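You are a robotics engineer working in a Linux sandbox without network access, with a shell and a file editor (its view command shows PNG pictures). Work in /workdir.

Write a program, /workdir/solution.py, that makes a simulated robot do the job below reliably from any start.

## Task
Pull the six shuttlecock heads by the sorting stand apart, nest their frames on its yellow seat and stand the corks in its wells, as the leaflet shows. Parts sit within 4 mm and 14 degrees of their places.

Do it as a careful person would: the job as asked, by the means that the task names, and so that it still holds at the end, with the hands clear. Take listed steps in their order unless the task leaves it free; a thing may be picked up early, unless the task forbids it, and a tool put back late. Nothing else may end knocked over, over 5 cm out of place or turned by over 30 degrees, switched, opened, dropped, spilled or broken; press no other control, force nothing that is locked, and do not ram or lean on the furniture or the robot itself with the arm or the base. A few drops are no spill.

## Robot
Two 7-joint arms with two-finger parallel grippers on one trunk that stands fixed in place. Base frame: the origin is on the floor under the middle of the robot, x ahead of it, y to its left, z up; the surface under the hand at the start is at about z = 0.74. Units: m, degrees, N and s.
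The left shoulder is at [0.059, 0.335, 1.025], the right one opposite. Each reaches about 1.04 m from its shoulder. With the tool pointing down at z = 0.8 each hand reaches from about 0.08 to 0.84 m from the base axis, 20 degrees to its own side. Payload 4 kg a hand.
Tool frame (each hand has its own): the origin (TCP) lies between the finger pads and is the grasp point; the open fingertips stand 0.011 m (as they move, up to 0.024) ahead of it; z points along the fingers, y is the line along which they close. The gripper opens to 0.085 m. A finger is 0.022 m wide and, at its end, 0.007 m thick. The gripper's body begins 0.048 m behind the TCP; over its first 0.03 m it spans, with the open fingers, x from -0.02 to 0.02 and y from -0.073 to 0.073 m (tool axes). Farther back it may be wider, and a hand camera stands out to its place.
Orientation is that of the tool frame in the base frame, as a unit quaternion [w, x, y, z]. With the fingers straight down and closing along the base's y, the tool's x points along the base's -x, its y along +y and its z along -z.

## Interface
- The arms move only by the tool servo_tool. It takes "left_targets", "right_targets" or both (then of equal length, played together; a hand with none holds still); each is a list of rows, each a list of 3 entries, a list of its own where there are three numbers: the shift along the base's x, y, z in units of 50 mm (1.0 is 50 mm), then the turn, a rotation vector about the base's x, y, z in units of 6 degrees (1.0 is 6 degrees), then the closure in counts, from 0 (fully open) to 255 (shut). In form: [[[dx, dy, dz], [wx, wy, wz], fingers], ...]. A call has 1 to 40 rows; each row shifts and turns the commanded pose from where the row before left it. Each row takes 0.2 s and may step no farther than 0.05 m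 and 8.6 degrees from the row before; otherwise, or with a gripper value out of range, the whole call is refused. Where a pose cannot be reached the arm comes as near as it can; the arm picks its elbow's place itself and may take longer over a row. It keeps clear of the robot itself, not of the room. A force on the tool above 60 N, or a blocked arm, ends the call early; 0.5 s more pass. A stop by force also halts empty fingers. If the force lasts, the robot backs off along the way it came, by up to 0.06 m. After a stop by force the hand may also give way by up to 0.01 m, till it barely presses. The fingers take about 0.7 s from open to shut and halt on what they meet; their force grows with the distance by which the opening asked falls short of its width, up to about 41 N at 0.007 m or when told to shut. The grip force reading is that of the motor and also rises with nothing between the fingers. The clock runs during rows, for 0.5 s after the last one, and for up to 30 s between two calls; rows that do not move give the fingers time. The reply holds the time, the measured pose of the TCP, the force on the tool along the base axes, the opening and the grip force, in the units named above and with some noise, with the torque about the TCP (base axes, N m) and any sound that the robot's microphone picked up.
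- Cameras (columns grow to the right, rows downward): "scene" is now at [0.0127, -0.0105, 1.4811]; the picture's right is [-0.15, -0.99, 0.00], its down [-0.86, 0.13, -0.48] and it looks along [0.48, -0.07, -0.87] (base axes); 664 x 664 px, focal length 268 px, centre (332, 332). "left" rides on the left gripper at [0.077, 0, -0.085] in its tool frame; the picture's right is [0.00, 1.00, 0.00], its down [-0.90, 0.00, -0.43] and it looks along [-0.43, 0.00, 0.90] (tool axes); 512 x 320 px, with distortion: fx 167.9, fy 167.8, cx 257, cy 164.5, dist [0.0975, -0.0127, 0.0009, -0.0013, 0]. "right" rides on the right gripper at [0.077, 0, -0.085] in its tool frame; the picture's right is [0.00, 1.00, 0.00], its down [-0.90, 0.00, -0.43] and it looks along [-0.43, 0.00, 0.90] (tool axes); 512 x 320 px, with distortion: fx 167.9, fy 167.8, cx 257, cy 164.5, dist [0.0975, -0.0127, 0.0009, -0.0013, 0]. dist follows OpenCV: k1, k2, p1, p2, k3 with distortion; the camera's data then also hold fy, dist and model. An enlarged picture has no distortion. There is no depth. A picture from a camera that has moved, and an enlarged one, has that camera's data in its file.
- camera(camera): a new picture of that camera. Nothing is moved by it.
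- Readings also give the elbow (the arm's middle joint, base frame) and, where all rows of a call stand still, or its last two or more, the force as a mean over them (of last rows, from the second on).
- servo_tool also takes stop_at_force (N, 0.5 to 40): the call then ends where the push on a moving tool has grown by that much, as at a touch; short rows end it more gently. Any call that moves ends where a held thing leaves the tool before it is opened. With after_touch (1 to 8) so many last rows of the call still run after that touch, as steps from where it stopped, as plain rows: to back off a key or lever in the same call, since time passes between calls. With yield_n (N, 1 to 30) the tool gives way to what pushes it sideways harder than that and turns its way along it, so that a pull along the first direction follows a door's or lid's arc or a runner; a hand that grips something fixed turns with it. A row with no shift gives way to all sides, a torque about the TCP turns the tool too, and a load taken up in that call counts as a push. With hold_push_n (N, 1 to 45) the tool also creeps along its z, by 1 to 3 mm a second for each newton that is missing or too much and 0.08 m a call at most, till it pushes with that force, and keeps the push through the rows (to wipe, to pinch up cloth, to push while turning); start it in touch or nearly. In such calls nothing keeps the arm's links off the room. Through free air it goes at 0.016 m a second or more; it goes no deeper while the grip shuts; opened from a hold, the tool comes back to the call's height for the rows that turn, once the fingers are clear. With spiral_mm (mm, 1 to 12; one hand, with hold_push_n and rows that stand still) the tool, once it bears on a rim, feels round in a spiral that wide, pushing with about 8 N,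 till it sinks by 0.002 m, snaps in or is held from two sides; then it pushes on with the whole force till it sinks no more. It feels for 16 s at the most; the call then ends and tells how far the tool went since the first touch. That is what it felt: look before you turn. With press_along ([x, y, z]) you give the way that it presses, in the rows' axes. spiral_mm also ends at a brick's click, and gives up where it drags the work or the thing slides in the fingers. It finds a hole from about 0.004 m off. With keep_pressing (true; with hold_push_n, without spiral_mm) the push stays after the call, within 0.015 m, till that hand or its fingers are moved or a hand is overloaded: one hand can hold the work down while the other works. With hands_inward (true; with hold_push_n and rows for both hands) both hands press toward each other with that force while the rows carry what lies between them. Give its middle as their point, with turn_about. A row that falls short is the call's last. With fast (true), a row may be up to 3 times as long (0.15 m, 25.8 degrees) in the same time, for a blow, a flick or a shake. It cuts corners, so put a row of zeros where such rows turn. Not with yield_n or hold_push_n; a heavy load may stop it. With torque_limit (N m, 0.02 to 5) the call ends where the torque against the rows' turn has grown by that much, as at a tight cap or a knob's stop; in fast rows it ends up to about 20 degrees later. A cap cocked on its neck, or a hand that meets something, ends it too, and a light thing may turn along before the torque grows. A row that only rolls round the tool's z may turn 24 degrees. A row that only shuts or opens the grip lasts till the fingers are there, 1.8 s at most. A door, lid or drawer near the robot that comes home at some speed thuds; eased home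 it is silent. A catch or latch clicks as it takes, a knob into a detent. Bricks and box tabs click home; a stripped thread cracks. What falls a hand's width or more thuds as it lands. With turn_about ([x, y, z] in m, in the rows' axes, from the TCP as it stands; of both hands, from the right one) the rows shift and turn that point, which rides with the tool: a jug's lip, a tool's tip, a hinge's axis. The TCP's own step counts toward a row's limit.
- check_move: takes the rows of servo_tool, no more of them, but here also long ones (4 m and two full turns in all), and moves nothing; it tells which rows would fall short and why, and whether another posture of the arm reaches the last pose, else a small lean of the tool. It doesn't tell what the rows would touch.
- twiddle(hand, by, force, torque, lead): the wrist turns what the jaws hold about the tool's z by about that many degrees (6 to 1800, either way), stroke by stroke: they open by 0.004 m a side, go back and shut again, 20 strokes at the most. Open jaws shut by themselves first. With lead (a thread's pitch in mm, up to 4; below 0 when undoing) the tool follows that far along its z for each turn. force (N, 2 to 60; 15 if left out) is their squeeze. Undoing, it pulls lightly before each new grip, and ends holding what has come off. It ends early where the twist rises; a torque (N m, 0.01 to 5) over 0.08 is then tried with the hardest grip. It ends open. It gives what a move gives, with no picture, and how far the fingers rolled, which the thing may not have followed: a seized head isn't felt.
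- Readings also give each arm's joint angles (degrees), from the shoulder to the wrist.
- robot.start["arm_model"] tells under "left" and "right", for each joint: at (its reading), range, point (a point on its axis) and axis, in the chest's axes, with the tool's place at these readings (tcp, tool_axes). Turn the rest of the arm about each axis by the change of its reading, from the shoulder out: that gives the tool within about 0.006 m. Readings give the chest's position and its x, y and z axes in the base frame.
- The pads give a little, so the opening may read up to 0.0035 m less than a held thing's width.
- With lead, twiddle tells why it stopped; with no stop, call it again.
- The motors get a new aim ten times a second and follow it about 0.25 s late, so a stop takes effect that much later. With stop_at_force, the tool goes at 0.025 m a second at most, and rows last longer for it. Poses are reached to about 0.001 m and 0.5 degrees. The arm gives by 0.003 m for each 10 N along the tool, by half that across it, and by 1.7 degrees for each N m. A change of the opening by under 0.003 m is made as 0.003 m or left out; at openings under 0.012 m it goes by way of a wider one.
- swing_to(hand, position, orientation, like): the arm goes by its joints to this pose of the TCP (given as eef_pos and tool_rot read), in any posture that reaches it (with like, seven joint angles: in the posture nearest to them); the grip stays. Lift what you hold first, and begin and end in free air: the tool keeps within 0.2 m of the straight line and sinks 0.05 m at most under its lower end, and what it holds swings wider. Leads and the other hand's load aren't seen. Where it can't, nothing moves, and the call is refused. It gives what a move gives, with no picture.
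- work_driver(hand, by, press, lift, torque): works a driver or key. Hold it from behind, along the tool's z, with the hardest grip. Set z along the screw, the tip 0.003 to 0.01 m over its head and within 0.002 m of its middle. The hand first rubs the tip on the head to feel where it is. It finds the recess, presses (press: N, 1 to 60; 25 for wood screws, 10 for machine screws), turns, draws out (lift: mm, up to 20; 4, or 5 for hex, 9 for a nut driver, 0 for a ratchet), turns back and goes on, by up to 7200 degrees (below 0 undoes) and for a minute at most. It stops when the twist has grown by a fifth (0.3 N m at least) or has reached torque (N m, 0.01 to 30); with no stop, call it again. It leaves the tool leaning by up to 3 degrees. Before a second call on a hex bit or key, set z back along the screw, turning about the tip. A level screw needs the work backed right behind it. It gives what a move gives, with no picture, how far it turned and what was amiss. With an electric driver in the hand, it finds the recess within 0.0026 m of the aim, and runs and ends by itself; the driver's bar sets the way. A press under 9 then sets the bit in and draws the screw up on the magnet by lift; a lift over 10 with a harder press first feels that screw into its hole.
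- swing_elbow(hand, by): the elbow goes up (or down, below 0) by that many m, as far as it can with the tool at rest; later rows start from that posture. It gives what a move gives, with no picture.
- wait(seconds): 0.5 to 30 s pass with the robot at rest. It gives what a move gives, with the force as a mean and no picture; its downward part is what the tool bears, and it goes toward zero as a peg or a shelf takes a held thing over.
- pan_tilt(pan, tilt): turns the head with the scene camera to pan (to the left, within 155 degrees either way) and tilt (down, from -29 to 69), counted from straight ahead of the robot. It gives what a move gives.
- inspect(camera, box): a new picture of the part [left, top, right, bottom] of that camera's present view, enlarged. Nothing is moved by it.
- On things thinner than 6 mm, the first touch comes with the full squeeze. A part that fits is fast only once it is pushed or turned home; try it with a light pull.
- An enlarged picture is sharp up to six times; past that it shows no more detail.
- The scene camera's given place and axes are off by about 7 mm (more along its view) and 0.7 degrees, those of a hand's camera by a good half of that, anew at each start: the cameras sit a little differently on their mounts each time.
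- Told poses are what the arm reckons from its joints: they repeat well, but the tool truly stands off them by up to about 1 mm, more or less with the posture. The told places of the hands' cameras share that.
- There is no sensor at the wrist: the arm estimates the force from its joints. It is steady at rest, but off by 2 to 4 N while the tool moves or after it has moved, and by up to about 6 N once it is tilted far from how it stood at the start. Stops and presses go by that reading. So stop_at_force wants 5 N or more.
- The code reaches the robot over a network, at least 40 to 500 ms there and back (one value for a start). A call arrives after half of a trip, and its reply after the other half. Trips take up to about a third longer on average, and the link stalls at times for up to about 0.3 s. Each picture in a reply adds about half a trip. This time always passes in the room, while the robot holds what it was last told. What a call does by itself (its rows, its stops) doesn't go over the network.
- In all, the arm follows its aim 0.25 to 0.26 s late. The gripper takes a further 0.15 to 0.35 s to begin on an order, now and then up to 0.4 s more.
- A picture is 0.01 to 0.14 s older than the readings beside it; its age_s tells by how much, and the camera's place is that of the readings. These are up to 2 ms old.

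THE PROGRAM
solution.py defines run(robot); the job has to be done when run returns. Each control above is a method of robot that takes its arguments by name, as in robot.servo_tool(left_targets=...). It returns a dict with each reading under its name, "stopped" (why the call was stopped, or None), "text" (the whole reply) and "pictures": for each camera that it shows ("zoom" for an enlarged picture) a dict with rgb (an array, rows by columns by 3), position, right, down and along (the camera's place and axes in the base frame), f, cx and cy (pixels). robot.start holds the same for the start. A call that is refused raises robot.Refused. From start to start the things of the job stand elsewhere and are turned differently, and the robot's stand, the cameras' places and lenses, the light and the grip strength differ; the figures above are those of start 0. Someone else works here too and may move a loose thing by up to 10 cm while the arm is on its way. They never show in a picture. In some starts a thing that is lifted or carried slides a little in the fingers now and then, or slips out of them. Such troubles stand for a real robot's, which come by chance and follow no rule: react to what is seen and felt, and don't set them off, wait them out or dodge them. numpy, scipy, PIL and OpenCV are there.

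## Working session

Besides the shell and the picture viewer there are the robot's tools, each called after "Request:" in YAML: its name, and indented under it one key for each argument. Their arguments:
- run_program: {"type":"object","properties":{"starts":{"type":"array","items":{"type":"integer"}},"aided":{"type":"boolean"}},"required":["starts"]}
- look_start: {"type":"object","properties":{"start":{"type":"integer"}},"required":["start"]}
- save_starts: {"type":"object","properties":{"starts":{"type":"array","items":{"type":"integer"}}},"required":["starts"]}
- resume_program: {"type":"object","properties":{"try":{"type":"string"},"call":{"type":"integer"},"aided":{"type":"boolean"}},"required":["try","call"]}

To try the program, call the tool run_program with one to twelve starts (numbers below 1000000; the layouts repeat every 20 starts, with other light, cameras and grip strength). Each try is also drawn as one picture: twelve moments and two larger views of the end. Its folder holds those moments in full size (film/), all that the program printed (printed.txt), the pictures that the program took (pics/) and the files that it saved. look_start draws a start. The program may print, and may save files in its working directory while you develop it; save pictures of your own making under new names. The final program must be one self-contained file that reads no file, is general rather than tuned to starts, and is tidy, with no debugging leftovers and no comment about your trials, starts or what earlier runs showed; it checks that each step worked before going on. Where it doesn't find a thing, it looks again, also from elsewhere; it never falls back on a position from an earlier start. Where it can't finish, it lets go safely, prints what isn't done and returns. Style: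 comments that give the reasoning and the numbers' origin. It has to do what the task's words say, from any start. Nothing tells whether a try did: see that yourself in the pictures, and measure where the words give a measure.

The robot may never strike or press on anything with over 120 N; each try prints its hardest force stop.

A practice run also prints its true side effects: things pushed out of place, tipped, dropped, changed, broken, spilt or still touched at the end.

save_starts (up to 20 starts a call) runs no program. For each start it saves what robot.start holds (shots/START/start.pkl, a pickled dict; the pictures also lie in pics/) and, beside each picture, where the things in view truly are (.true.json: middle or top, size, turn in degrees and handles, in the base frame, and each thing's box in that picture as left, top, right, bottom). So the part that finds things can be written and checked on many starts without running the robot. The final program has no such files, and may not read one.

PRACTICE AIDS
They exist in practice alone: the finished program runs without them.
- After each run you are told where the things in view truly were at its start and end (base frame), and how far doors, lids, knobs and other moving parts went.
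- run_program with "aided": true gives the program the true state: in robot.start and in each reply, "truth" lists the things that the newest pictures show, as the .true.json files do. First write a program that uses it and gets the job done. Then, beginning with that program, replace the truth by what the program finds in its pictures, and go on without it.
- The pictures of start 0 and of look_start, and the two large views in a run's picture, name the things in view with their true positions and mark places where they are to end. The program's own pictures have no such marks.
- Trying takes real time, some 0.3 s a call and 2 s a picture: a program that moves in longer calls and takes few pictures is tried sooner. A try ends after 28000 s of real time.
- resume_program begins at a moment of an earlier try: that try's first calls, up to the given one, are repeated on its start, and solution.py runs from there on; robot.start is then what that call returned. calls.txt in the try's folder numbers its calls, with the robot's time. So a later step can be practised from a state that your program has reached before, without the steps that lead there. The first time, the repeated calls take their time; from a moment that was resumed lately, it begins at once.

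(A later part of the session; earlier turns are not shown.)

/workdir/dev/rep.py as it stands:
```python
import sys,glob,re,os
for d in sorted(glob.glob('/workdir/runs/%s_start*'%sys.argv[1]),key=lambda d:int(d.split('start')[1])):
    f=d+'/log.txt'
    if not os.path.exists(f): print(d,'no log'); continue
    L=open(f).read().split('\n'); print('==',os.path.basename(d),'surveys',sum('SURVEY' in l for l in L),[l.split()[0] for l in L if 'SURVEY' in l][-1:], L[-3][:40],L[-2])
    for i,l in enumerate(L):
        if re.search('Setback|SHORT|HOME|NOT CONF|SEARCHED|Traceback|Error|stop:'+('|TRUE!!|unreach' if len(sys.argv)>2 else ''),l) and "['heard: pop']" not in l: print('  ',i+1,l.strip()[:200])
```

Request:
run_program:
  starts: [1,2,3,4,5,6]
  aided: true

```text
start 1: the program ran to its end; ended at 989 s after 497 calls; force stops 0; side effects: none; picture: runs/015_start1/film.png
truly, at the start (base frame, m): used cork middle [0.457, 0.207, 0.753], turned -36.0 degrees; used frame middle [0.478, 0.192, 0.757], turned -36.0 degrees; used cork middle [0.39, -0.004, 0.753], turned 92.0 degrees; used frame middle [0.389, 0.022, 0.757], turned 92.0 degrees; used cork middle [0.316, 0.113, 0.753], turned -102.0 degrees; used frame middle [0.311, 0.087, 0.757], turned -102.0 degrees; used cork middle [0.343, -0.053, 0.753], turned -86.0 degrees; used frame middle [0.344, -0.079, 0.757], turned -86.0 degrees; used cork middle [0.285, -0.222, 0.753], turned 47.0 degrees; used frame middle [0.303, -0.202, 0.757], turned 47.0 degrees; used cork middle [0.485, -0.181, 0.753], turned -74.0 degrees; used frame middle [0.492, -0.206, 0.757], turned -74.0 degrees; leaflet middle [0.686, -0.047, 0.873], turned -73.0 degrees; setting cone middle [0.45, 0.375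, 0.775], turned 90.0 degrees; setting cone middle [0.52, 0.415, 0.775], turned 90.0 degrees; setting cone middle [0.375, 0.375, 0.775], turned 90.0 degrees
truly, at the end (base frame, m): used cork middle [0.445, -0.045, 0.759], turned -95.0 degrees; used frame middle [0.47, 0.021, 0.78], turned -101.0 degrees; used cork middle [0.493, -0.045, 0.759], turned -172.0 degrees; used frame middle [0.47, 0.022, 0.8], turned -101.0 degrees; used cork middle [0.446, -0.141, 0.759], turned 170.0 degrees; used frame middle [0.47, 0.022, 0.82], turned 98.0 degrees; used cork middle [0.493, -0.093, 0.76], turned 170.0 degrees; used frame middle [0.47, 0.022, 0.79], turned 101.0 degrees; used cork middle [0.446, -0.093, 0.759], turned -170.0 degrees; used frame middle [0.47, 0.022, 0.771], turned -94.0 degrees; used cork middle [0.495, -0.141, 0.759], turned 170.0 degrees; used frame middle [0.47, 0.022, 0.809], turned 101.0 degrees; red thumb nut middle [0.39, -0.6, 0.864], turned -90.0 degrees; setting cone middle [0.45, 0.45, 0.775], turned 90.0 degrees; setting cone middle [0.375, 0.45, 0.775], turned 90.0 degrees; drive wheel middle [0.39, -0.659, 0.814], turned -90.0 degrees
Done: six frames are nested on the seat, and a cork stands in each well.
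cpu 33

start 2: the program ran to its end; ended at 982 s after 505 calls; force stops 0; side effects: none; picture: runs/015_start2/film.png
truly, at the start (base frame, m): used cork middle [0.543, 0.141, 0.753], turned -73.0 degrees; used frame middle [0.55, 0.116, 0.757], turned -73.0 degrees; used cork middle [0.47, 0.022, 0.753], turned 77.0 degrees; used frame middle [0.476, 0.048, 0.757], turned 77.0 degrees; used cork middle [0.393, -0.078, 0.753], turned -46.0 degrees; used frame middle [0.411, -0.097, 0.757], turned -46.0 degrees; used cork middle [0.457, -0.163, 0.753], turned -110.0 degrees; used frame middle [0.448, -0.187, 0.757], turned -110.0 degrees; used cork middle [0.367, -0.269, 0.753], turned 87.0 degrees; used frame middle [0.368, -0.243, 0.757], turned 87.0 degrees; used cork middle [0.439, -0.301, 0.753], turned -34.0 degrees; used frame middle [0.46, -0.316, 0.757], turned -34.0 degrees; setting cone middle [0.55, 0.325, 0.775], turned 90.0 degrees; setting cone middle [0.475, 0.325, 0.775], turned 90.0 degrees; scrap tray middle [0.44, -0.51, 0.755], turned -90.0 degrees; leaflet middle [0.795, 0.023, 0.873], turned -103.0 degrees
truly, at the end (base frame, m): used cork middle [0.546, -0.19, 0.759], turned -151.0 degrees; used frame middle [0.57, -0.028, 0.771], turned -76.0 degrees; used cork middle [0.594, -0.094, 0.759], turned -154.0 degrees; used frame middle [0.57, -0.028, 0.811], turned -81.0 degrees; used cork middle [0.594, -0.191, 0.759], turned 94.0 degrees; used frame middle [0.57, -0.028, 0.801], turned 101.0 degrees; used cork middle [0.546, -0.094, 0.759], turned -175.0 degrees; used frame middle [0.57, -0.028, 0.791], turned 97.0 degrees; used cork middle [0.546, -0.143, 0.759], turned -90.0 degrees; used frame middle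 [0.57, -0.029, 0.781], turned -108.0 degrees; used cork middle [0.594, -0.143, 0.759], turned 111.0 degrees; used frame middle [0.57, -0.028, 0.822], turned 100.0 degrees; red thumb nut middle [0.49, -0.65, 0.864], turned -90.0 degrees; green speed band middle [0.385, 0.48, 0.759], turned 90.0 degrees; blue speed band middle [0.385, 0.432, 0.759], turned 90.0 degrees; setting cone middle [0.475, 0.4, 0.775], turned 90.0 degrees
Done: six frames are nested on the seat, and a cork stands in each well.
cpu 34

start 3: the program ran to its end; ended at 1084 s after 606 calls; force stops 0; side effects: none; picture: runs/015_start3/film.png
truly, at the start (base frame, m): used cork middle [0.5, 0.093, 0.753], turned -14.0 degrees; used frame middle [0.525, 0.087, 0.757], turned -14.0 degrees; used cork middle [0.424, 0.188, 0.753], turned 56.0 degrees; used frame middle [0.438, 0.209, 0.757], turned 56.0 degrees; used cork middle [0.257, 0.034, 0.753], turned -61.0 degrees; used frame middle [0.269, 0.011, 0.757], turned -61.0 degrees; used cork middle [0.35, -0.017, 0.753], turned -97.0 degrees; used frame middle [0.346, -0.043, 0.757], turned -97.0 degrees; used cork middle [0.345, -0.178, 0.753], turned 62.0 degrees; used frame middle [0.357, -0.155, 0.757], turned 62.0 degrees; used cork middle [0.484, -0.228, 0.753], turned -33.0 degrees; used frame middle [0.506, -0.242, 0.757], turned -33.0 degrees; setting cone middle [0.45, 0.375, 0.775], turned 90.0 degrees; setting cone middle [0.52, 0.415, 0.775], turned 90.0 degrees; setting cone middle [0.375, 0.375, 0.775], turned 90.0 degrees; leaflet middle [0.731, 0.0, 0.873], turned -102.0 degrees
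truly, at the end (base frame, m): used cork middle [0.493, -0.141, 0.759], turned 169.0 degrees; used frame middle [0.47, 0.023, 0.81], turned 100.0 degrees; used cork middle [0.446, -0.141, 0.759], turned -91.0 degrees; used frame middle [0.47, 0.023, 0.78], turned -48.0 degrees; used cork middle [0.494, -0.092, 0.759], turned -170.0 degrees; used frame middle [0.47, 0.022, 0.79], turned 71.0 degrees; used cork middle [0.446, -0.045, 0.759], turned 154.0 degrees; used frame middle [0.47, 0.023, 0.8], turned 121.0 degrees; used cork middle [0.445, -0.093, 0.759], turned -169.0 degrees; used frame middle [0.47, 0.023, 0.771], turned -100.0 degrees; used cork middle [0.494, -0.044, 0.76], turned -176.0 degrees; used frame middle [0.47, 0.023, 0.821], turned 160.0 degrees; red thumb nut middle [0.39, -0.6, 0.864], turned -90.0 degrees; setting cone middle [0.45, 0.45, 0.775], turned 90.0 degrees; setting cone middle [0.375, 0.45, 0.775], turned 90.0 degrees; drive wheel middle [0.39, -0.659, 0.814], turned -90.0 degrees
Setback: there is no place for the frame.
Setback: there is no place for the frame.
Setback: there is no place for the frame.
Setback: there is no place for the frame.
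Setback: there is no place for the frame.
Setback: there is no place for the frame.
Done: six frames are nested on the seat, and a cork stands in each well.
cpu 40

start 4: the program ran to its end; ended at 499 s after 258 calls; force stops 0; side effects: none; picture: runs/015_start4/film.png
truly, at the start (base frame, m): used cork middle [0.495, 0.265, 0.753], turned -49.0 degrees; used frame middle [0.512, 0.245, 0.757], turned -49.0 degrees; used cork middle [0.419, 0.279, 0.753], turned 103.0 degrees; used frame middle [0.413, 0.304, 0.757], turned 103.0 degrees; used cork middle [0.306, 0.182, 0.753], turned -85.0 degrees; used frame middle [0.308, 0.156, 0.757], turned -85.0 degrees; used cork middle [0.449, 0.066, 0.753], turned -97.0 degrees; used frame middle [0.446, 0.04, 0.757], turned -97.0 degrees; used cork middle [0.41, -0.072, 0.753], turned 63.0 degrees; used frame middle [0.422, -0.049, 0.757], turned 63.0 degrees; used cork middle [0.604, -0.028, 0.753], turned -49.0 degrees; used frame middle [0.621, -0.047, 0.757], turned -49.0 degrees; setting cone middle [0.5, 0.525, 0.775], turned 90.0 degrees; setting cone middle [0.425, 0.525, 0.775], turned 90.0 degrees; setting cone middle [0.57, 0.565, 0.775], turned 90.0 degrees; setting cone middle [0.5, 0.6, 0.775], turned 90.0 degrees
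truly, at the end (base frame, m): used cork middle [0.34, 0.176, 0.751], turned -141.0 degrees; used frame middle [0.556, -0.08, 0.76], turned -99.0 degrees; used cork middle [0.401, 0.21, 0.751], turned -139.0 degrees; used frame middle [0.388, -0.031, 0.76], turned -101.0 degrees; used cork middle [0.509, -0.127, 0.751], turned 120.0 degrees; used frame middle [0.376, 0.055, 0.76], turned 101.0 degrees; used cork middle [0.449, 0.066, 0.753], turned -97.0 degrees; used frame middle [0.446, 0.04, 0.757], turned -97.0 degrees; used cork middle [0.4, 0.14, 0.751], turned -140.0 degrees; used frame middle [0.448, -0.078, 0.76], turned -101.0 degrees; used cork middle [0.413, -0.149, 0.751], turned 161.0 degrees; used frame middle [0.315, 0.006, 0.76], turned 141.0 degrees; red thumb nut middle [0.44, -0.45, 0.864], turned -90.0 degrees; wheel guard middle [0.44, -0.55, 0.86], turned -90.0 degrees; drive wheel middle [0.44, -0.509, 0.814], turned -90.0 degrees; drive wheel middle [0.44, -0.591, 0.814], turned -90.0 degrees
Setback: no hand can get at the head.
Setback: no hand can get at the head.
Setback: no hand can get at the head.
Setback: no hand can get at the head.
Setback: no hand can get at the head.
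Setback: no hand can get at the head.
Setback: no hand can get at the head.
Setback: no hand can get at the head.
Setback: no hand can get at the head.
Setback: no hand can get at the head.
Not done: 6 of the frames are not nested, and 6 of the wells are empty.
cpu 26

start 5: the program ran to its end; ended at 1146 s after 540 calls; force stops 0; side effects: none; picture: runs/015_start5/film.png
truly, at the start (base frame, m): used cork middle [0.566, 0.271, 0.753], turned -70.0 degrees; used frame middle [0.575, 0.246, 0.757], turned -70.0 degrees; used cork middle [0.475, 0.221, 0.753], turned 62.0 degrees; used frame middle [0.488, 0.244, 0.757], turned 62.0 degrees; used cork middle [0.397, 0.137, 0.753], turned -101.0 degrees; used frame middle [0.392, 0.112, 0.757], turned -101.0 degrees; used cork middle [0.431, -0.067, 0.753], turned -66.0 degrees; used frame middle [0.441, -0.091, 0.757], turned -66.0 degrees; used cork middle [0.433, -0.277, 0.753], turned 80.0 degrees; used frame middle [0.438, -0.251, 0.757], turned 80.0 degrees; used cork middle [0.615, -0.178, 0.753], turned -68.0 degrees; used frame middle [0.625, -0.202, 0.757], turned -68.0 degrees; setting cone middle [0.5, 0.425, 0.775], turned 90.0 degrees; setting cone middle [0.425, 0.425, 0.775], turned 90.0 degrees; leaflet middle [0.764, 0.095, 0.873], turned -85.0 degrees; scrap tray middle [0.39, -0.41, 0.755], turned -90.0 degrees
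truly, at the end (base frame, m): used cork middle [0.496, 0.006, 0.759], turned -95.0 degrees; used frame middle [0.521, 0.073, 0.82], turned -101.0 degrees; used cork middle [0.496, -0.091, 0.759], turned -90.0 degrees; used frame middle [0.52, 0.073, 0.79], turned -119.0 degrees; used cork middle [0.496, -0.044, 0.76], turned 169.0 degrees; used frame middle [0.521, 0.073, 0.81], turned 101.0 degrees; used cork middle [0.545, -0.091, 0.759], turned 168.0 degrees; used frame middle [0.52, 0.072, 0.781], turned 128.0 degrees; used cork middle [0.543, 0.005, 0.759], turned 94.0 degrees; used frame middle [0.52, 0.073, 0.771], turned 102.0 degrees; used cork middle [0.544, -0.043, 0.759], turned 170.0 degrees; used frame middle [0.52, 0.073, 0.8], turned 81.0 degrees; red thumb nut middle [0.44, -0.55, 0.864], turned -90.0 degrees; wheel guard middle [0.44, -0.65, 0.86], turned -90.0 degrees; drive wheel middle [0.44, -0.609, 0.814], turned -90.0 degrees; setting cone middle [0.425, 0.5, 0.775], turned 90.0 degrees
Setback: there is no place for the frame.
Done: six frames are nested on the seat, and a cork stands in each well.
cpu 38

start 6: the program ran to its end; ended at 547 s after 256 calls; force stops 0; side effects: none; picture: runs/015_start6/film.png
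truly, at the start (base frame, m): used cork middle [0.468, 0.11, 0.753], turned -82.0 degrees; used frame middle [0.472, 0.085, 0.757], turned -82.0 degrees; used cork middle [0.362, 0.107, 0.753], turned 38.0 degrees; used frame middle [0.382, 0.123, 0.757], turned 38.0 degrees; used cork middle [0.315, 0.033, 0.753], turned -105.0 degrees; used frame middle [0.308, 0.008, 0.757], turned -105.0 degrees; used cork middle [0.308, -0.127, 0.753], turned -138.0 degrees; used frame middle [0.288, -0.144, 0.757], turned -138.0 degrees; used cork middle [0.33, -0.247, 0.753], turned 40.0 degrees; used frame middle [0.35, -0.231, 0.757], turned 40.0 degrees; used cork middle [0.579, -0.225, 0.753], turned -25.0 degrees; used frame middle [0.602, -0.236, 0.757], turned -25.0 degrees; leaflet middle [0.706, 0.025, 0.873], turned -94.0 degrees; setting cone middle [0.45, 0.325, 0.775], turned 90.0 degrees; setting cone middle [0.375, 0.325, 0.775], turned 90.0 degrees; scrap tray middle [0.34, -0.51, 0.755], turned -90.0 degrees
truly, at the end (base frame, m): used cork middle [0.352, -0.162, 0.751], turned 140.0 degrees; used frame middle [0.484, 0.078, 0.76], turned 100.0 degrees; used cork middle [0.317, 0.101, 0.751], turned 160.0 degrees; used frame middle [0.401, 0.078, 0.76], turned 101.0 degrees; used cork middle [0.365, -0.09, 0.751], turned 140.0 degrees; used frame middle [0.352, -0.017, 0.76], turned 100.0 degrees; used cork middle [0.449, 0.186, 0.751], turned -140.0 degrees; used frame middle [0.294, 0.03, 0.76], turned -98.0 degrees; used cork middle [0.365, 0.186, 0.751], turned -140.0 degrees; used frame middle [0.292, -0.078, 0.76], turned -100.0 degrees; used cork middle [0.579, -0.225, 0.753], turned -25.0 degrees; used frame middle [0.602, -0.236, 0.757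], turned -25.0 degrees; red thumb nut middle [0.39, -0.65, 0.864], turned -90.0 degrees; setting cone middle [0.45, 0.4, 0.775], turned 90.0 degrees; setting cone middle [0.375, 0.4, 0.775], turned 90.0 degrees; scrap tray middle [0.34, -0.51, 0.755], turned -90.0 degrees
Setback: no hand can get at the head.
Setback: no hand can get at the head.
Setback: no hand can get at the head.
Setback: no hand can get at the head.
Setback: no hand can get at the head.
Setback: no hand can get at the head.
Setback: no hand can get at the head.
Setback: no hand can get at the head.
Setback: no hand can get at the head.
Setback: no hand can get at the head.
Not done: 6 of the frames are not nested, and 6 of the wells are empty.
cpu 21
```

```bash
cd /workdir/dev; python rep.py 015
```

```text
== 015_start1 surveys 25 ['t988'] Done: six frames are nested on the seat, cpu 33
== 015_start2 surveys 25 ['t981'] Done: six frames are nested on the seat, cpu 34
== 015_start3 surveys 31 ['t1084'] Done: six frames are nested on the seat, cpu 40
   95 Setback: there is no place for the frame.
   101 Setback: there is no place for the frame.
   113 Setback: there is no place for the frame.
   120 Setback: there is no place for the frame.
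   126 Setback: there is no place for the frame.
   138 Setback: there is no place for the frame.
== 015_start4 surveys 20 ['t495'] Not done: 6 of the frames are not nested cpu 26
   73 Setback: no hand can get at the head.
   75 Setback: no hand can get at the head.
   77 Setback: no hand can get at the head.
   79 Setback: no hand can get at the head.
   81 Setback: no hand can get at the head.
   83 Setback: no hand can get at the head.
   85 Setback: no hand can get at the head.
   87 Setback: no hand can get at the head.
   89 Setback: no hand can get at the head.
   91 Setback: no hand can get at the head.
== 015_start5 surveys 32 ['t1145'] Done: six frames are nested on the seat, cpu 38
   106 Setback: there is no place for the frame.
== 015_start6 surveys 20 ['t541'] Not done: 6 of the frames are not nested cpu 21
   73 Setback: no hand can get at the head.
   75 Setback: no hand can get at the head.
   77 Setback: no hand can get at the head.
   79 Setback: no hand can get at the head.
   81 Setback: no hand can get at the head.
   83 Setback: no hand can get at the head.
   85 Setback: no hand can get at the head.
   87 Setback: no hand can get at the head.
   89 Setback: no hand can get at the head.
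   91 Setback: no hand can get at the head.
```

```bash
cd /workdir/runs; python - <<'EOF'
import cv2,numpy as np
ims=[]
for f in ['015_start4/map01.png','015_start4/map12.png','015_start6/map01.png','015_start6/map12.png','015_start3/map14.png','015_start5/map15.png']:
    im=cv2.imread(f)[110:420,130:620]; im=cv2.resize(im,None,fx=1.5,fy=1.5,interpolation=cv2.INTER_NEAREST); cv2.putText(im,f,(3,14),0,0.5,(255,255,255),1); ims.append(im)
cv2.imwrite('/tmp/m.png',np.vstack([np.hstack(ims[i:i+2]) for i in (0,2,4)]))
EOF
sed -n '72,73p' 015_start4/log.txt | cut -c1-200; sed -n '72,73p' 015_start6/log.txt | cut -c1-200;  sed -n '86,103p' 015_start3/log.txt | cut -c1-220; echo; grep -n SURVEY 015_start5/log.txt | cut -c1-170 | head -20
```

```text
t495 SURVEY 11 c0:0.85 c0:0.85 c0:0.84 c0:0.74 c0:0.71 f0:0.65 f0:0.64 f0:0.63 f0:0.63 h82:0.51 f0:0.48 nested 0 wells 0 
Setback: no hand can get at the head.
t541 SURVEY 11 c0:0.86 c0:0.84 c0:0.84 c0:0.83 c0:0.82 h82:0.73 f0:0.61 f0:0.60 f0:0.58 f0:0.58 f0:0.55 nested 0 wells 0 
Setback: no hand can get at the head.
t631 SURVEY 13 c0:0.85 c0:0.83 c0:0.82 c0:0.81 c0:0.78 c0:0.74 f0:0.63 f0:0.63 f0:0.62 f0:0.62 f0:0.53 f0:0.49 nested 0 wells 0 
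  close right frame m[280.3  18.5 760.4] t2 h164 q0.76 d [-0.5  0.2  0.4] 2 TRUE e[-0.7 -0.5  0.4] dt2
  take right lean 0 w 0.0387 J[ 46  37 -16 112  17  34 -89] P[ 43   0  33 -74]
  exam right frame d [ 0.3 -0.6  0.3] ang 0.6 q0.56 TRUE e[-0.7 -0.4 -0.8] dt-1 #25 J[ 29  45 -19  80  14  58 -66] P[ 57   2  58 -54] 
  down right frame m[468.6  22.  771. ] t0 h-90 q0.56 low 750.9 lean 2 [-11.8, -11.9]
t655 SURVEY 14 c0:0.85 c0:0.83 c0:0.82 c0:0.81 c0:0.77 c0:0.74 f0:0.63 f0:0.63 f0:0.62 f0:0.62 f0:0.52 nested 1 wells 0 sF0.88
  close left frame m[351.8 -29.6 760.2] t2 h-162 q0.71 d [-0.2  0.4  0.2] 2 TRUE e[-1.2 -0.6  0.2] dt2
  take left lean 0 w 0.0387 J[ 35  42 -25 101  25  42 -88] P[47  0 39 66]
  exam left frame d [ 0.4  0.2 -0.4] ang 1.0 q0.48 TRUE e[-1.2 -0.8  0.3] dt-1 #26 J[ 19  42 -29  86  21  58 -68] P[54 -2 55 50] 
Setback: there is no place for the frame.
  exam left frame d [-0.2  0.1  0.4] ang 1.0 q0.61 TRUE e[-1.7 -0.6 -0.4] dt-2 #27 J[ 31  38 -28  98  19  50 -86] P[49 -4 48 66] 
  down left frame m[352.  -30.  760.3] t0 h107 q0.61 low 740.3 lean 2 [-12.3, -12.3]
t681 SURVEY 15 c0:0.86 c0:0.83 c0:0.82 c0:0.81 c0:0.77 c0:0.74 f0:0.64 f0:0.63 f0:0.62 f0:0.52 f0:0.46 nested 1 wells 0 sF0.89
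  close right frame m[352.6 -30.4 760.2] t2 h161 q0.73 d [ 0.6 -0.4  0.2] 2 TRUE e[-0.4 -0.4  0.2] dt2
  take right lean 0 w 0.0381 J[  39   36  -10  111   11   34 -101] P[ 43   0  33 -91]
Setback: there is no place for the frame.
  exam right frame d [-0.1 -0.1 -0. ] ang 0.7 q0.63 TRUE e[-1.  -0.3 -0.7] dt-1 #28 J[ 32  32 -26 109  18  45 -67] P[ 44   1  44 -49] 
  down right frame m[316.1 -18.4 760.5] t0 h39 q0.63 low 740.4 lean 2 [-12.5, -12.5]

2:t48 SURVEY 1 h82:0.77 h82:0.75 h82:0.79 h82:0.77 h82:0.53 h82:0.56 nested 0 wells 0 
11:t123 SURVEY 2 c79:0.93 h82:0.79 h82:0.77 h82:0.77 h82:0.54 h82:0.53 f0:0.47 nested 0 wells 0 
13:t136 SURVEY 3 c90:0.84 h82:0.79 h82:0.77 h82:0.77 h82:0.54 h82:0.53 f0:0.48 nested 0 wells 0 
15:t149 SURVEY 4 c79:0.95 h82:0.79 h82:0.77 h82:0.77 h82:0.54 h82:0.53 f0:0.48 nested 0 wells 0 
17:t162 SURVEY 5 c90:0.91 h82:0.79 h82:0.77 h82:0.77 h82:0.54 h82:0.53 f0:0.48 nested 0 wells 0 
19:t175 SURVEY 6 c79:0.93 h82:0.79 h82:0.77 h82:0.77 h82:0.54 h82:0.53 f0:0.48 nested 0 wells 0 
24:t212 SURVEY 7 c0:0.87 h82:0.79 h82:0.77 h82:0.76 h82:0.53 h82:0.53 f0:0.48 nested 0 wells 0 
33:t284 SURVEY 8 c79:0.91 c0:0.87 h82:0.79 h82:0.76 h82:0.53 h82:0.53 f0:0.48 f0:0.45 nested 0 wells 0 
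38:t321 SURVEY 9 c0:0.87 c0:0.84 h82:0.79 h82:0.76 h82:0.53 h82:0.53 f0:0.48 f0:0.45 nested 0 wells 0 
47:t390 SURVEY 10 c79:0.93 c0:0.87 c0:0.84 h82:0.77 h82:0.54 h82:0.53 f0:0.49 f0:0.48 f0:0.45 nested 0 wells 0 
52:t426 SURVEY 11 c0:0.87 c0:0.85 c0:0.83 h82:0.76 h82:0.54 h82:0.53 f0:0.49 f0:0.47 f0:0.45 nested 0 wells 0 
61:t492 SURVEY 12 c0:0.87 c0:0.85 c0:0.84 c79:0.81 h82:0.53 h82:0.53 f0:0.49 f0:0.48 f0:0.47 f0:0.45 nested 0 wells 0 
66:t528 SURVEY 13 c0:0.87 c0:0.85 c0:0.84 c0:0.83 f0:0.65 h82:0.53 h82:0.53 f0:0.49 f0:0.48 f0:0.47 nested 0 wells 0 
75:t595 SURVEY 14 c79:0.95 c0:0.87 c0:0.85 c0:0.85 c0:0.83 f0:0.65 f0:0.63 h82:0.53 f0:0.49 f0:0.48 f0:0.47 nested 0 wells 0 
80:t628 SURVEY 15 c0:0.87 c0:0.87 c0:0.85 c0:0.84 c0:0.84 f0:0.65 f0:0.63 h82:0.53 f0:0.49 f0:0.48 f0:0.46 nested 0 wells 0 
89:t700 SURVEY 16 c79:0.93 c0:0.87 c0:0.87 c0:0.85 c0:0.84 c0:0.84 f0:0.66 f0:0.65 f0:0.63 f0:0.48 f0:0.48 f0:0.48 nested 0 wells 0 
91:t715 SURVEY 17 c90:0.93 c0:0.87 c0:0.87 c0:0.85 c0:0.85 c0:0.83 f0:0.66 f0:0.65 f0:0.63 f0:0.49 f0:0.48 f0:0.47 nested 0 wells 0 
93:t730 SURVEY 18 c79:0.93 c0:0.87 c0:0.86 c0:0.85 c0:0.84 c0:0.83 f0:0.66 f0:0.65 f0:0.63 f0:0.49 f0:0.48 f0:0.47 nested 0 wells 0 
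98:t766 SURVEY 19 c0:0.87 c0:0.87 c0:0.86 c0:0.85 c0:0.85 c0:0.83 f0:0.67 f0:0.65 f0:0.63 f0:0.49 f0:0.48 f0:0.47 nested 0 wells 0 
103:t795 SURVEY 20 c0:0.87 c0:0.87 c0:0.86 c0:0.85 c0:0.85 c0:0.83 f0:0.66 f0:0.65 f0:0.63 f0:0.49 f0:0.48 nested 1 wells 0 sF0.87
```

View /tmp/m.png

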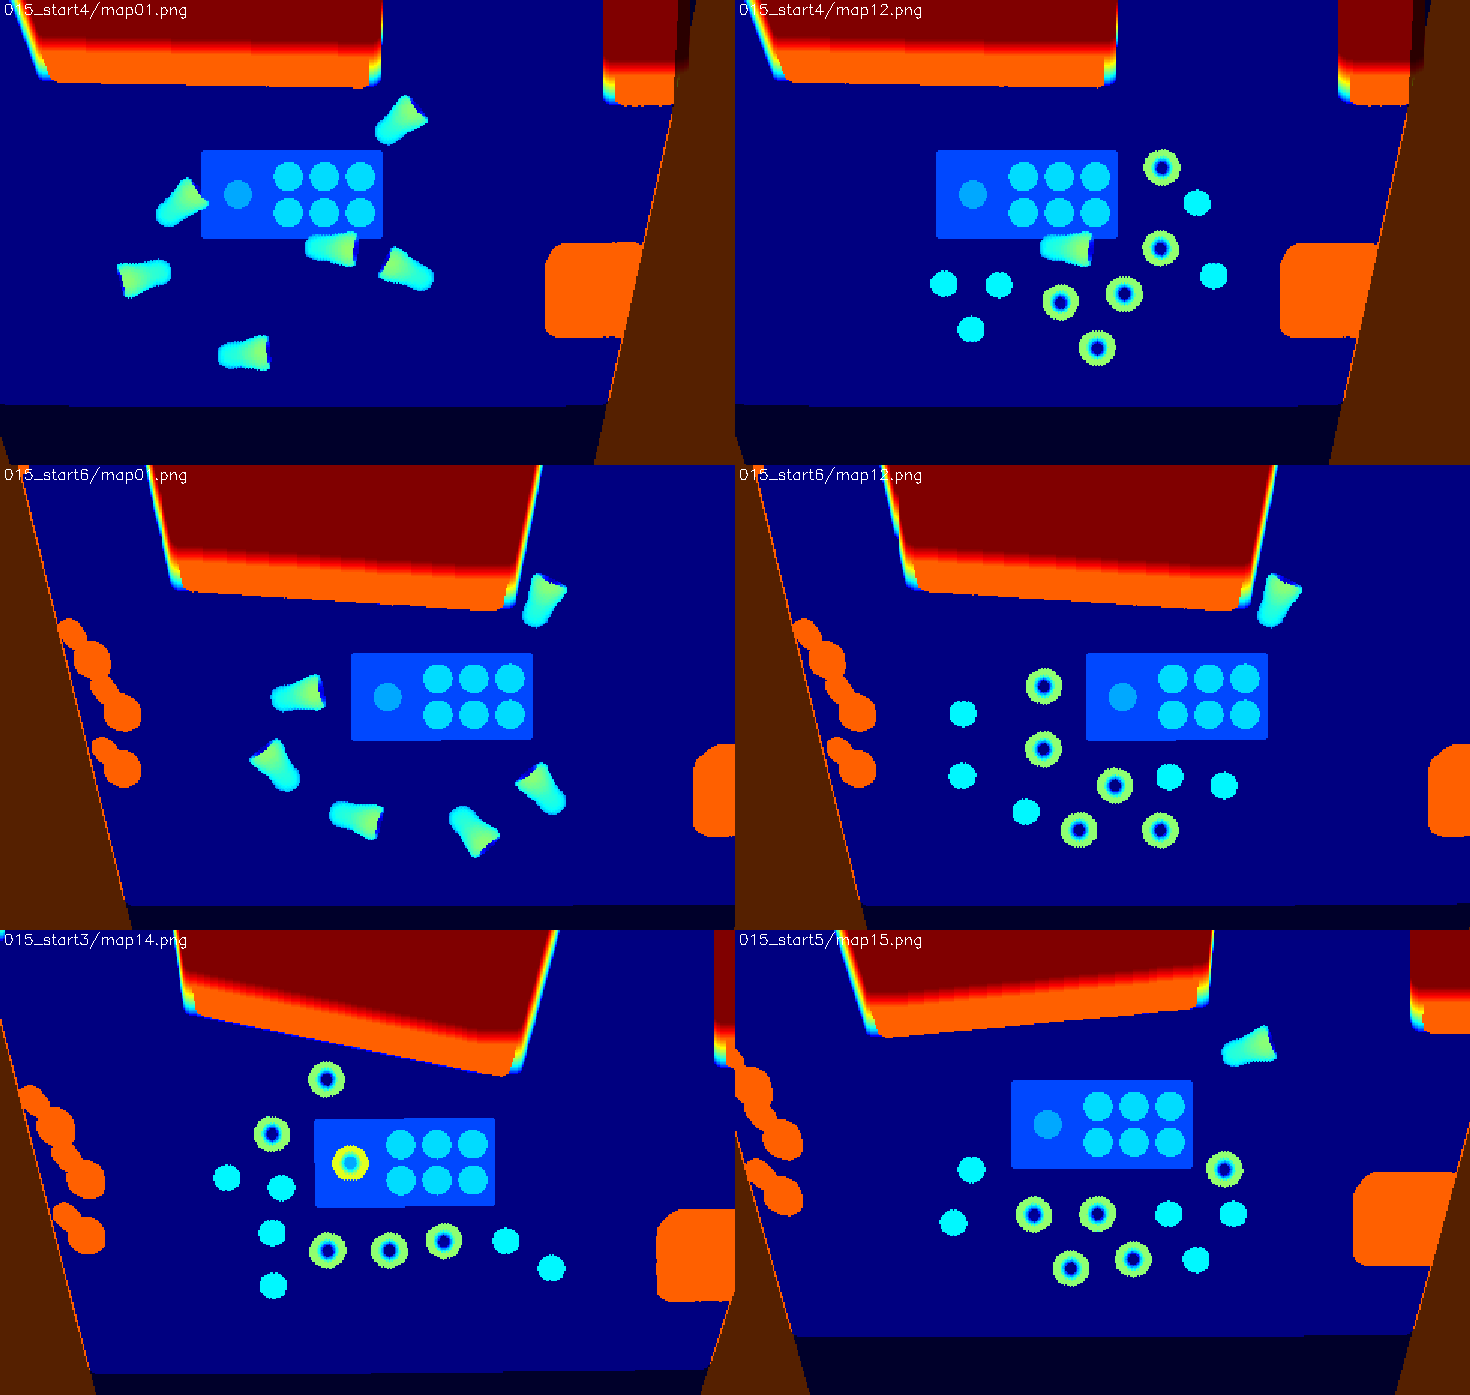

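```bash
cd /workdir/runs; sed -n '11,22p' 015_start5/log.txt | grep -v SURVEY| cut -c1-150; echo; grep -h 'TRUE!!' 015_start*/log.txt | cut -c1-130 | head -40; echo; grep -h "close .* cork.* t[6-9][0-9] " 015_start*/log.txt | sed -E 's/.* t([0-9]+) h.* dt(.*)/\1 \2/' | awk '{print $1-$2}' | sort -n | uniq -c; grep -h SURVEY 015_start*/log.txt | grep -oE '[slr][CF][0-9./]+' | sort | awk 'NR<=6'; grep -h SURVEY 015_start*/log.txt | grep -oE '[slr]F[0-9./]+' | sort | head -3;  grep -h SURVEY 015_start*/log.txt | grep -oE '[slr]C[0-9./]+' | awk -F/ '{print $2}' | sort -n | tail -1;  grep -h SURVEY 015_start*/log.txt | grep -oE '[slr]C[0-9./]+' | awk -F/ '{print $3}' | sort -n | tail -1; grep -h stand 015_start*/log.txt | grep scene | cut -c1-250
```

```text
  close right cork m[ 460.4 -174.6  753.5] t86 h99 q0.88 d [ 0.5 -0.6  0.5] 7 TRUE!! e[ 0.4 -1.6  0.5] dt7
  close right cork m[ 459.9 -172.8  753.3] t80 h100 q0.83 d [-0.5  1.8 -0.2] 5 TRUE e[-0.1  0.2  0.3] dt1
  close right cork m[ 460.1 -174.   753.8] t86 h99 q0.88 d [ 0.2 -1.1  0.5] 5 TRUE!! e[ 0.1 -1.   0.8] dt7
  close right cork m[ 460.  -172.2  753.4] t80 h100 q0.83 d [-0.1  1.8 -0.3] 6 TRUE e[-0.   0.8  0.4] dt1
  close right cork m[ 460.1 -173.   753.1] t80 h100 q0.87 d [ 0.1 -0.8 -0.3] 0 TRUE e[0.1 0.  0.1] dt1
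  take right lean 35 w 0.026 J[ 22  59 -36  93  58  78  13] P[ 51 -33  61  32]
  exam right cork d [-0.6  1.2  1.3] ang 1.3 q0.91 TRUE e[ 0.1 -0.  -1. ] dt0 #4 J[-34  78 -76  90  32  78  98] P[ 52  29  77 155] 

  exam right cork d [-0.7 -1.5  0. ] ang 0.6 q0.51 TRUE!! e[ 0.3 -1.  -0.9] dt4 #3 J[ 32  55 -49  81  48  64  69] P[56 -5 52 99] 
  close right cork m[ 460.4 -174.6  753.5] t86 h99 q0.88 d [ 0.5 -0.6  0.5] 7 TRUE!! e[ 0.4 -1.6  0.5] dt7
  close right cork m[ 460.1 -174.   753.8] t86 h99 q0.88 d [ 0.2 -1.1  0.5] 5 TRUE!! e[ 0.1 -1.   0.8] dt7
  close right cork m[ 544.4 -234.4  753.4] t85 h100 q0.94 d [0.5 0.2 0.4] 6 TRUE!! e[ 0.4 -0.4  0.4] dt6
  exam right head d [2.  0.1 1.8] ang 0.7 q0.62 TRUE!! e[-0.6 -0.4 -2.1] dt1 #9 J[ -4  44 -23 118 -48  41 -69] P[ 39  61  53 -58] 
  exam right cork d [-3.6 -1.1 -1. ] ang 3.1 q0.49 TRUE!! e[ 0.6 -1.  -0.4] dt4 #11 J[ 32  52 -51  91  49  61  62] P[52 -5 47 96] 

     39 79
      1 90
sC0.88/2/0.5
sC0.88/2/0.5
sC0.89/2/0.5
sC0.90/1/0.4
sC0.90/1/0.4
sC0.90/1/0.4
sF0.78
sF0.79
sF0.80
6
1.3
t46 stand [469.6  22.  748. ] -0.17 {'scene': (array([-0.9, -2.3, -7.3]), array([12.7,  1.3, -1.8])), 'left': (array([ 0.4, -0.6, -2.3]), array([-2.4, -4.4,  8.3])), 'right': (array([0.2, 0.8, 5.7]), array([-5.6, -2.8, -3.5]))}
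t43 stand [570.9 -27.4 748. ] -0.39 {'scene': (array([-2.9,  0.7, -6.9]), array([-2.6, -4.2,  3.8])), 'left': (array([-3.7,  3.1,  8.1]), array([-2.1, -1.1,  1.7])), 'right': (array([ -1.9,  -1.2, -11.8]), array([-4. , -2.5, 10.1]))}
t43 stand [468.7  22.  748. ] 0.37 {'scene': (array([-0.2,  2.8, -7.1]), array([ 2.2, -6.9,  2. ])), 'left': (array([ 0.3,  2.2, -0.5]), array([-5.7,  3.5, -3.3])), 'right': (array([ 0.4, -0. , -3.3]), array([ -7.8,   1.7, -10.6]))}
t40 stand [520. 172. 748.] -0.11 {'scene': (array([-4. ,  9.7, -1.8]), array([ 6.7, -6.6,  3.6])), 'left': (array([1.8, 2.2, 0.3]), array([-2.9, -2. , -0.5])), 'right': (array([ 1.7, -0.4, -2. ]), array([-2.7, -3.3, -1. ]))}
t48 stand [520.1  72.3 748. ] 0.12 {'scene': (array([-5. ,  6.7,  8. ]), array([-5.9, -2.6, -7.3])), 'left': (array([0.1, 0.8, 5.5]), array([ -3.6,   0.1, -11.9])), 'right': (array([-1.8, -1. , -0.9]), array([ 2.1, -1.5,  0.8]))}
t42 stand [469.9 -27.5 748. ] 0.26 {'scene': (array([ 3.3,  2.5, 14.1]), array([  2.5,  -3. , -11.2])), 'left': (array([ 3.2,  2.1, -0.1]), array([-1.4, -0.7, -4.5])), 'right': (array([ 0.7, -3.2, -2.2]), array([-9.6, -0.2, -2.5]))}
```

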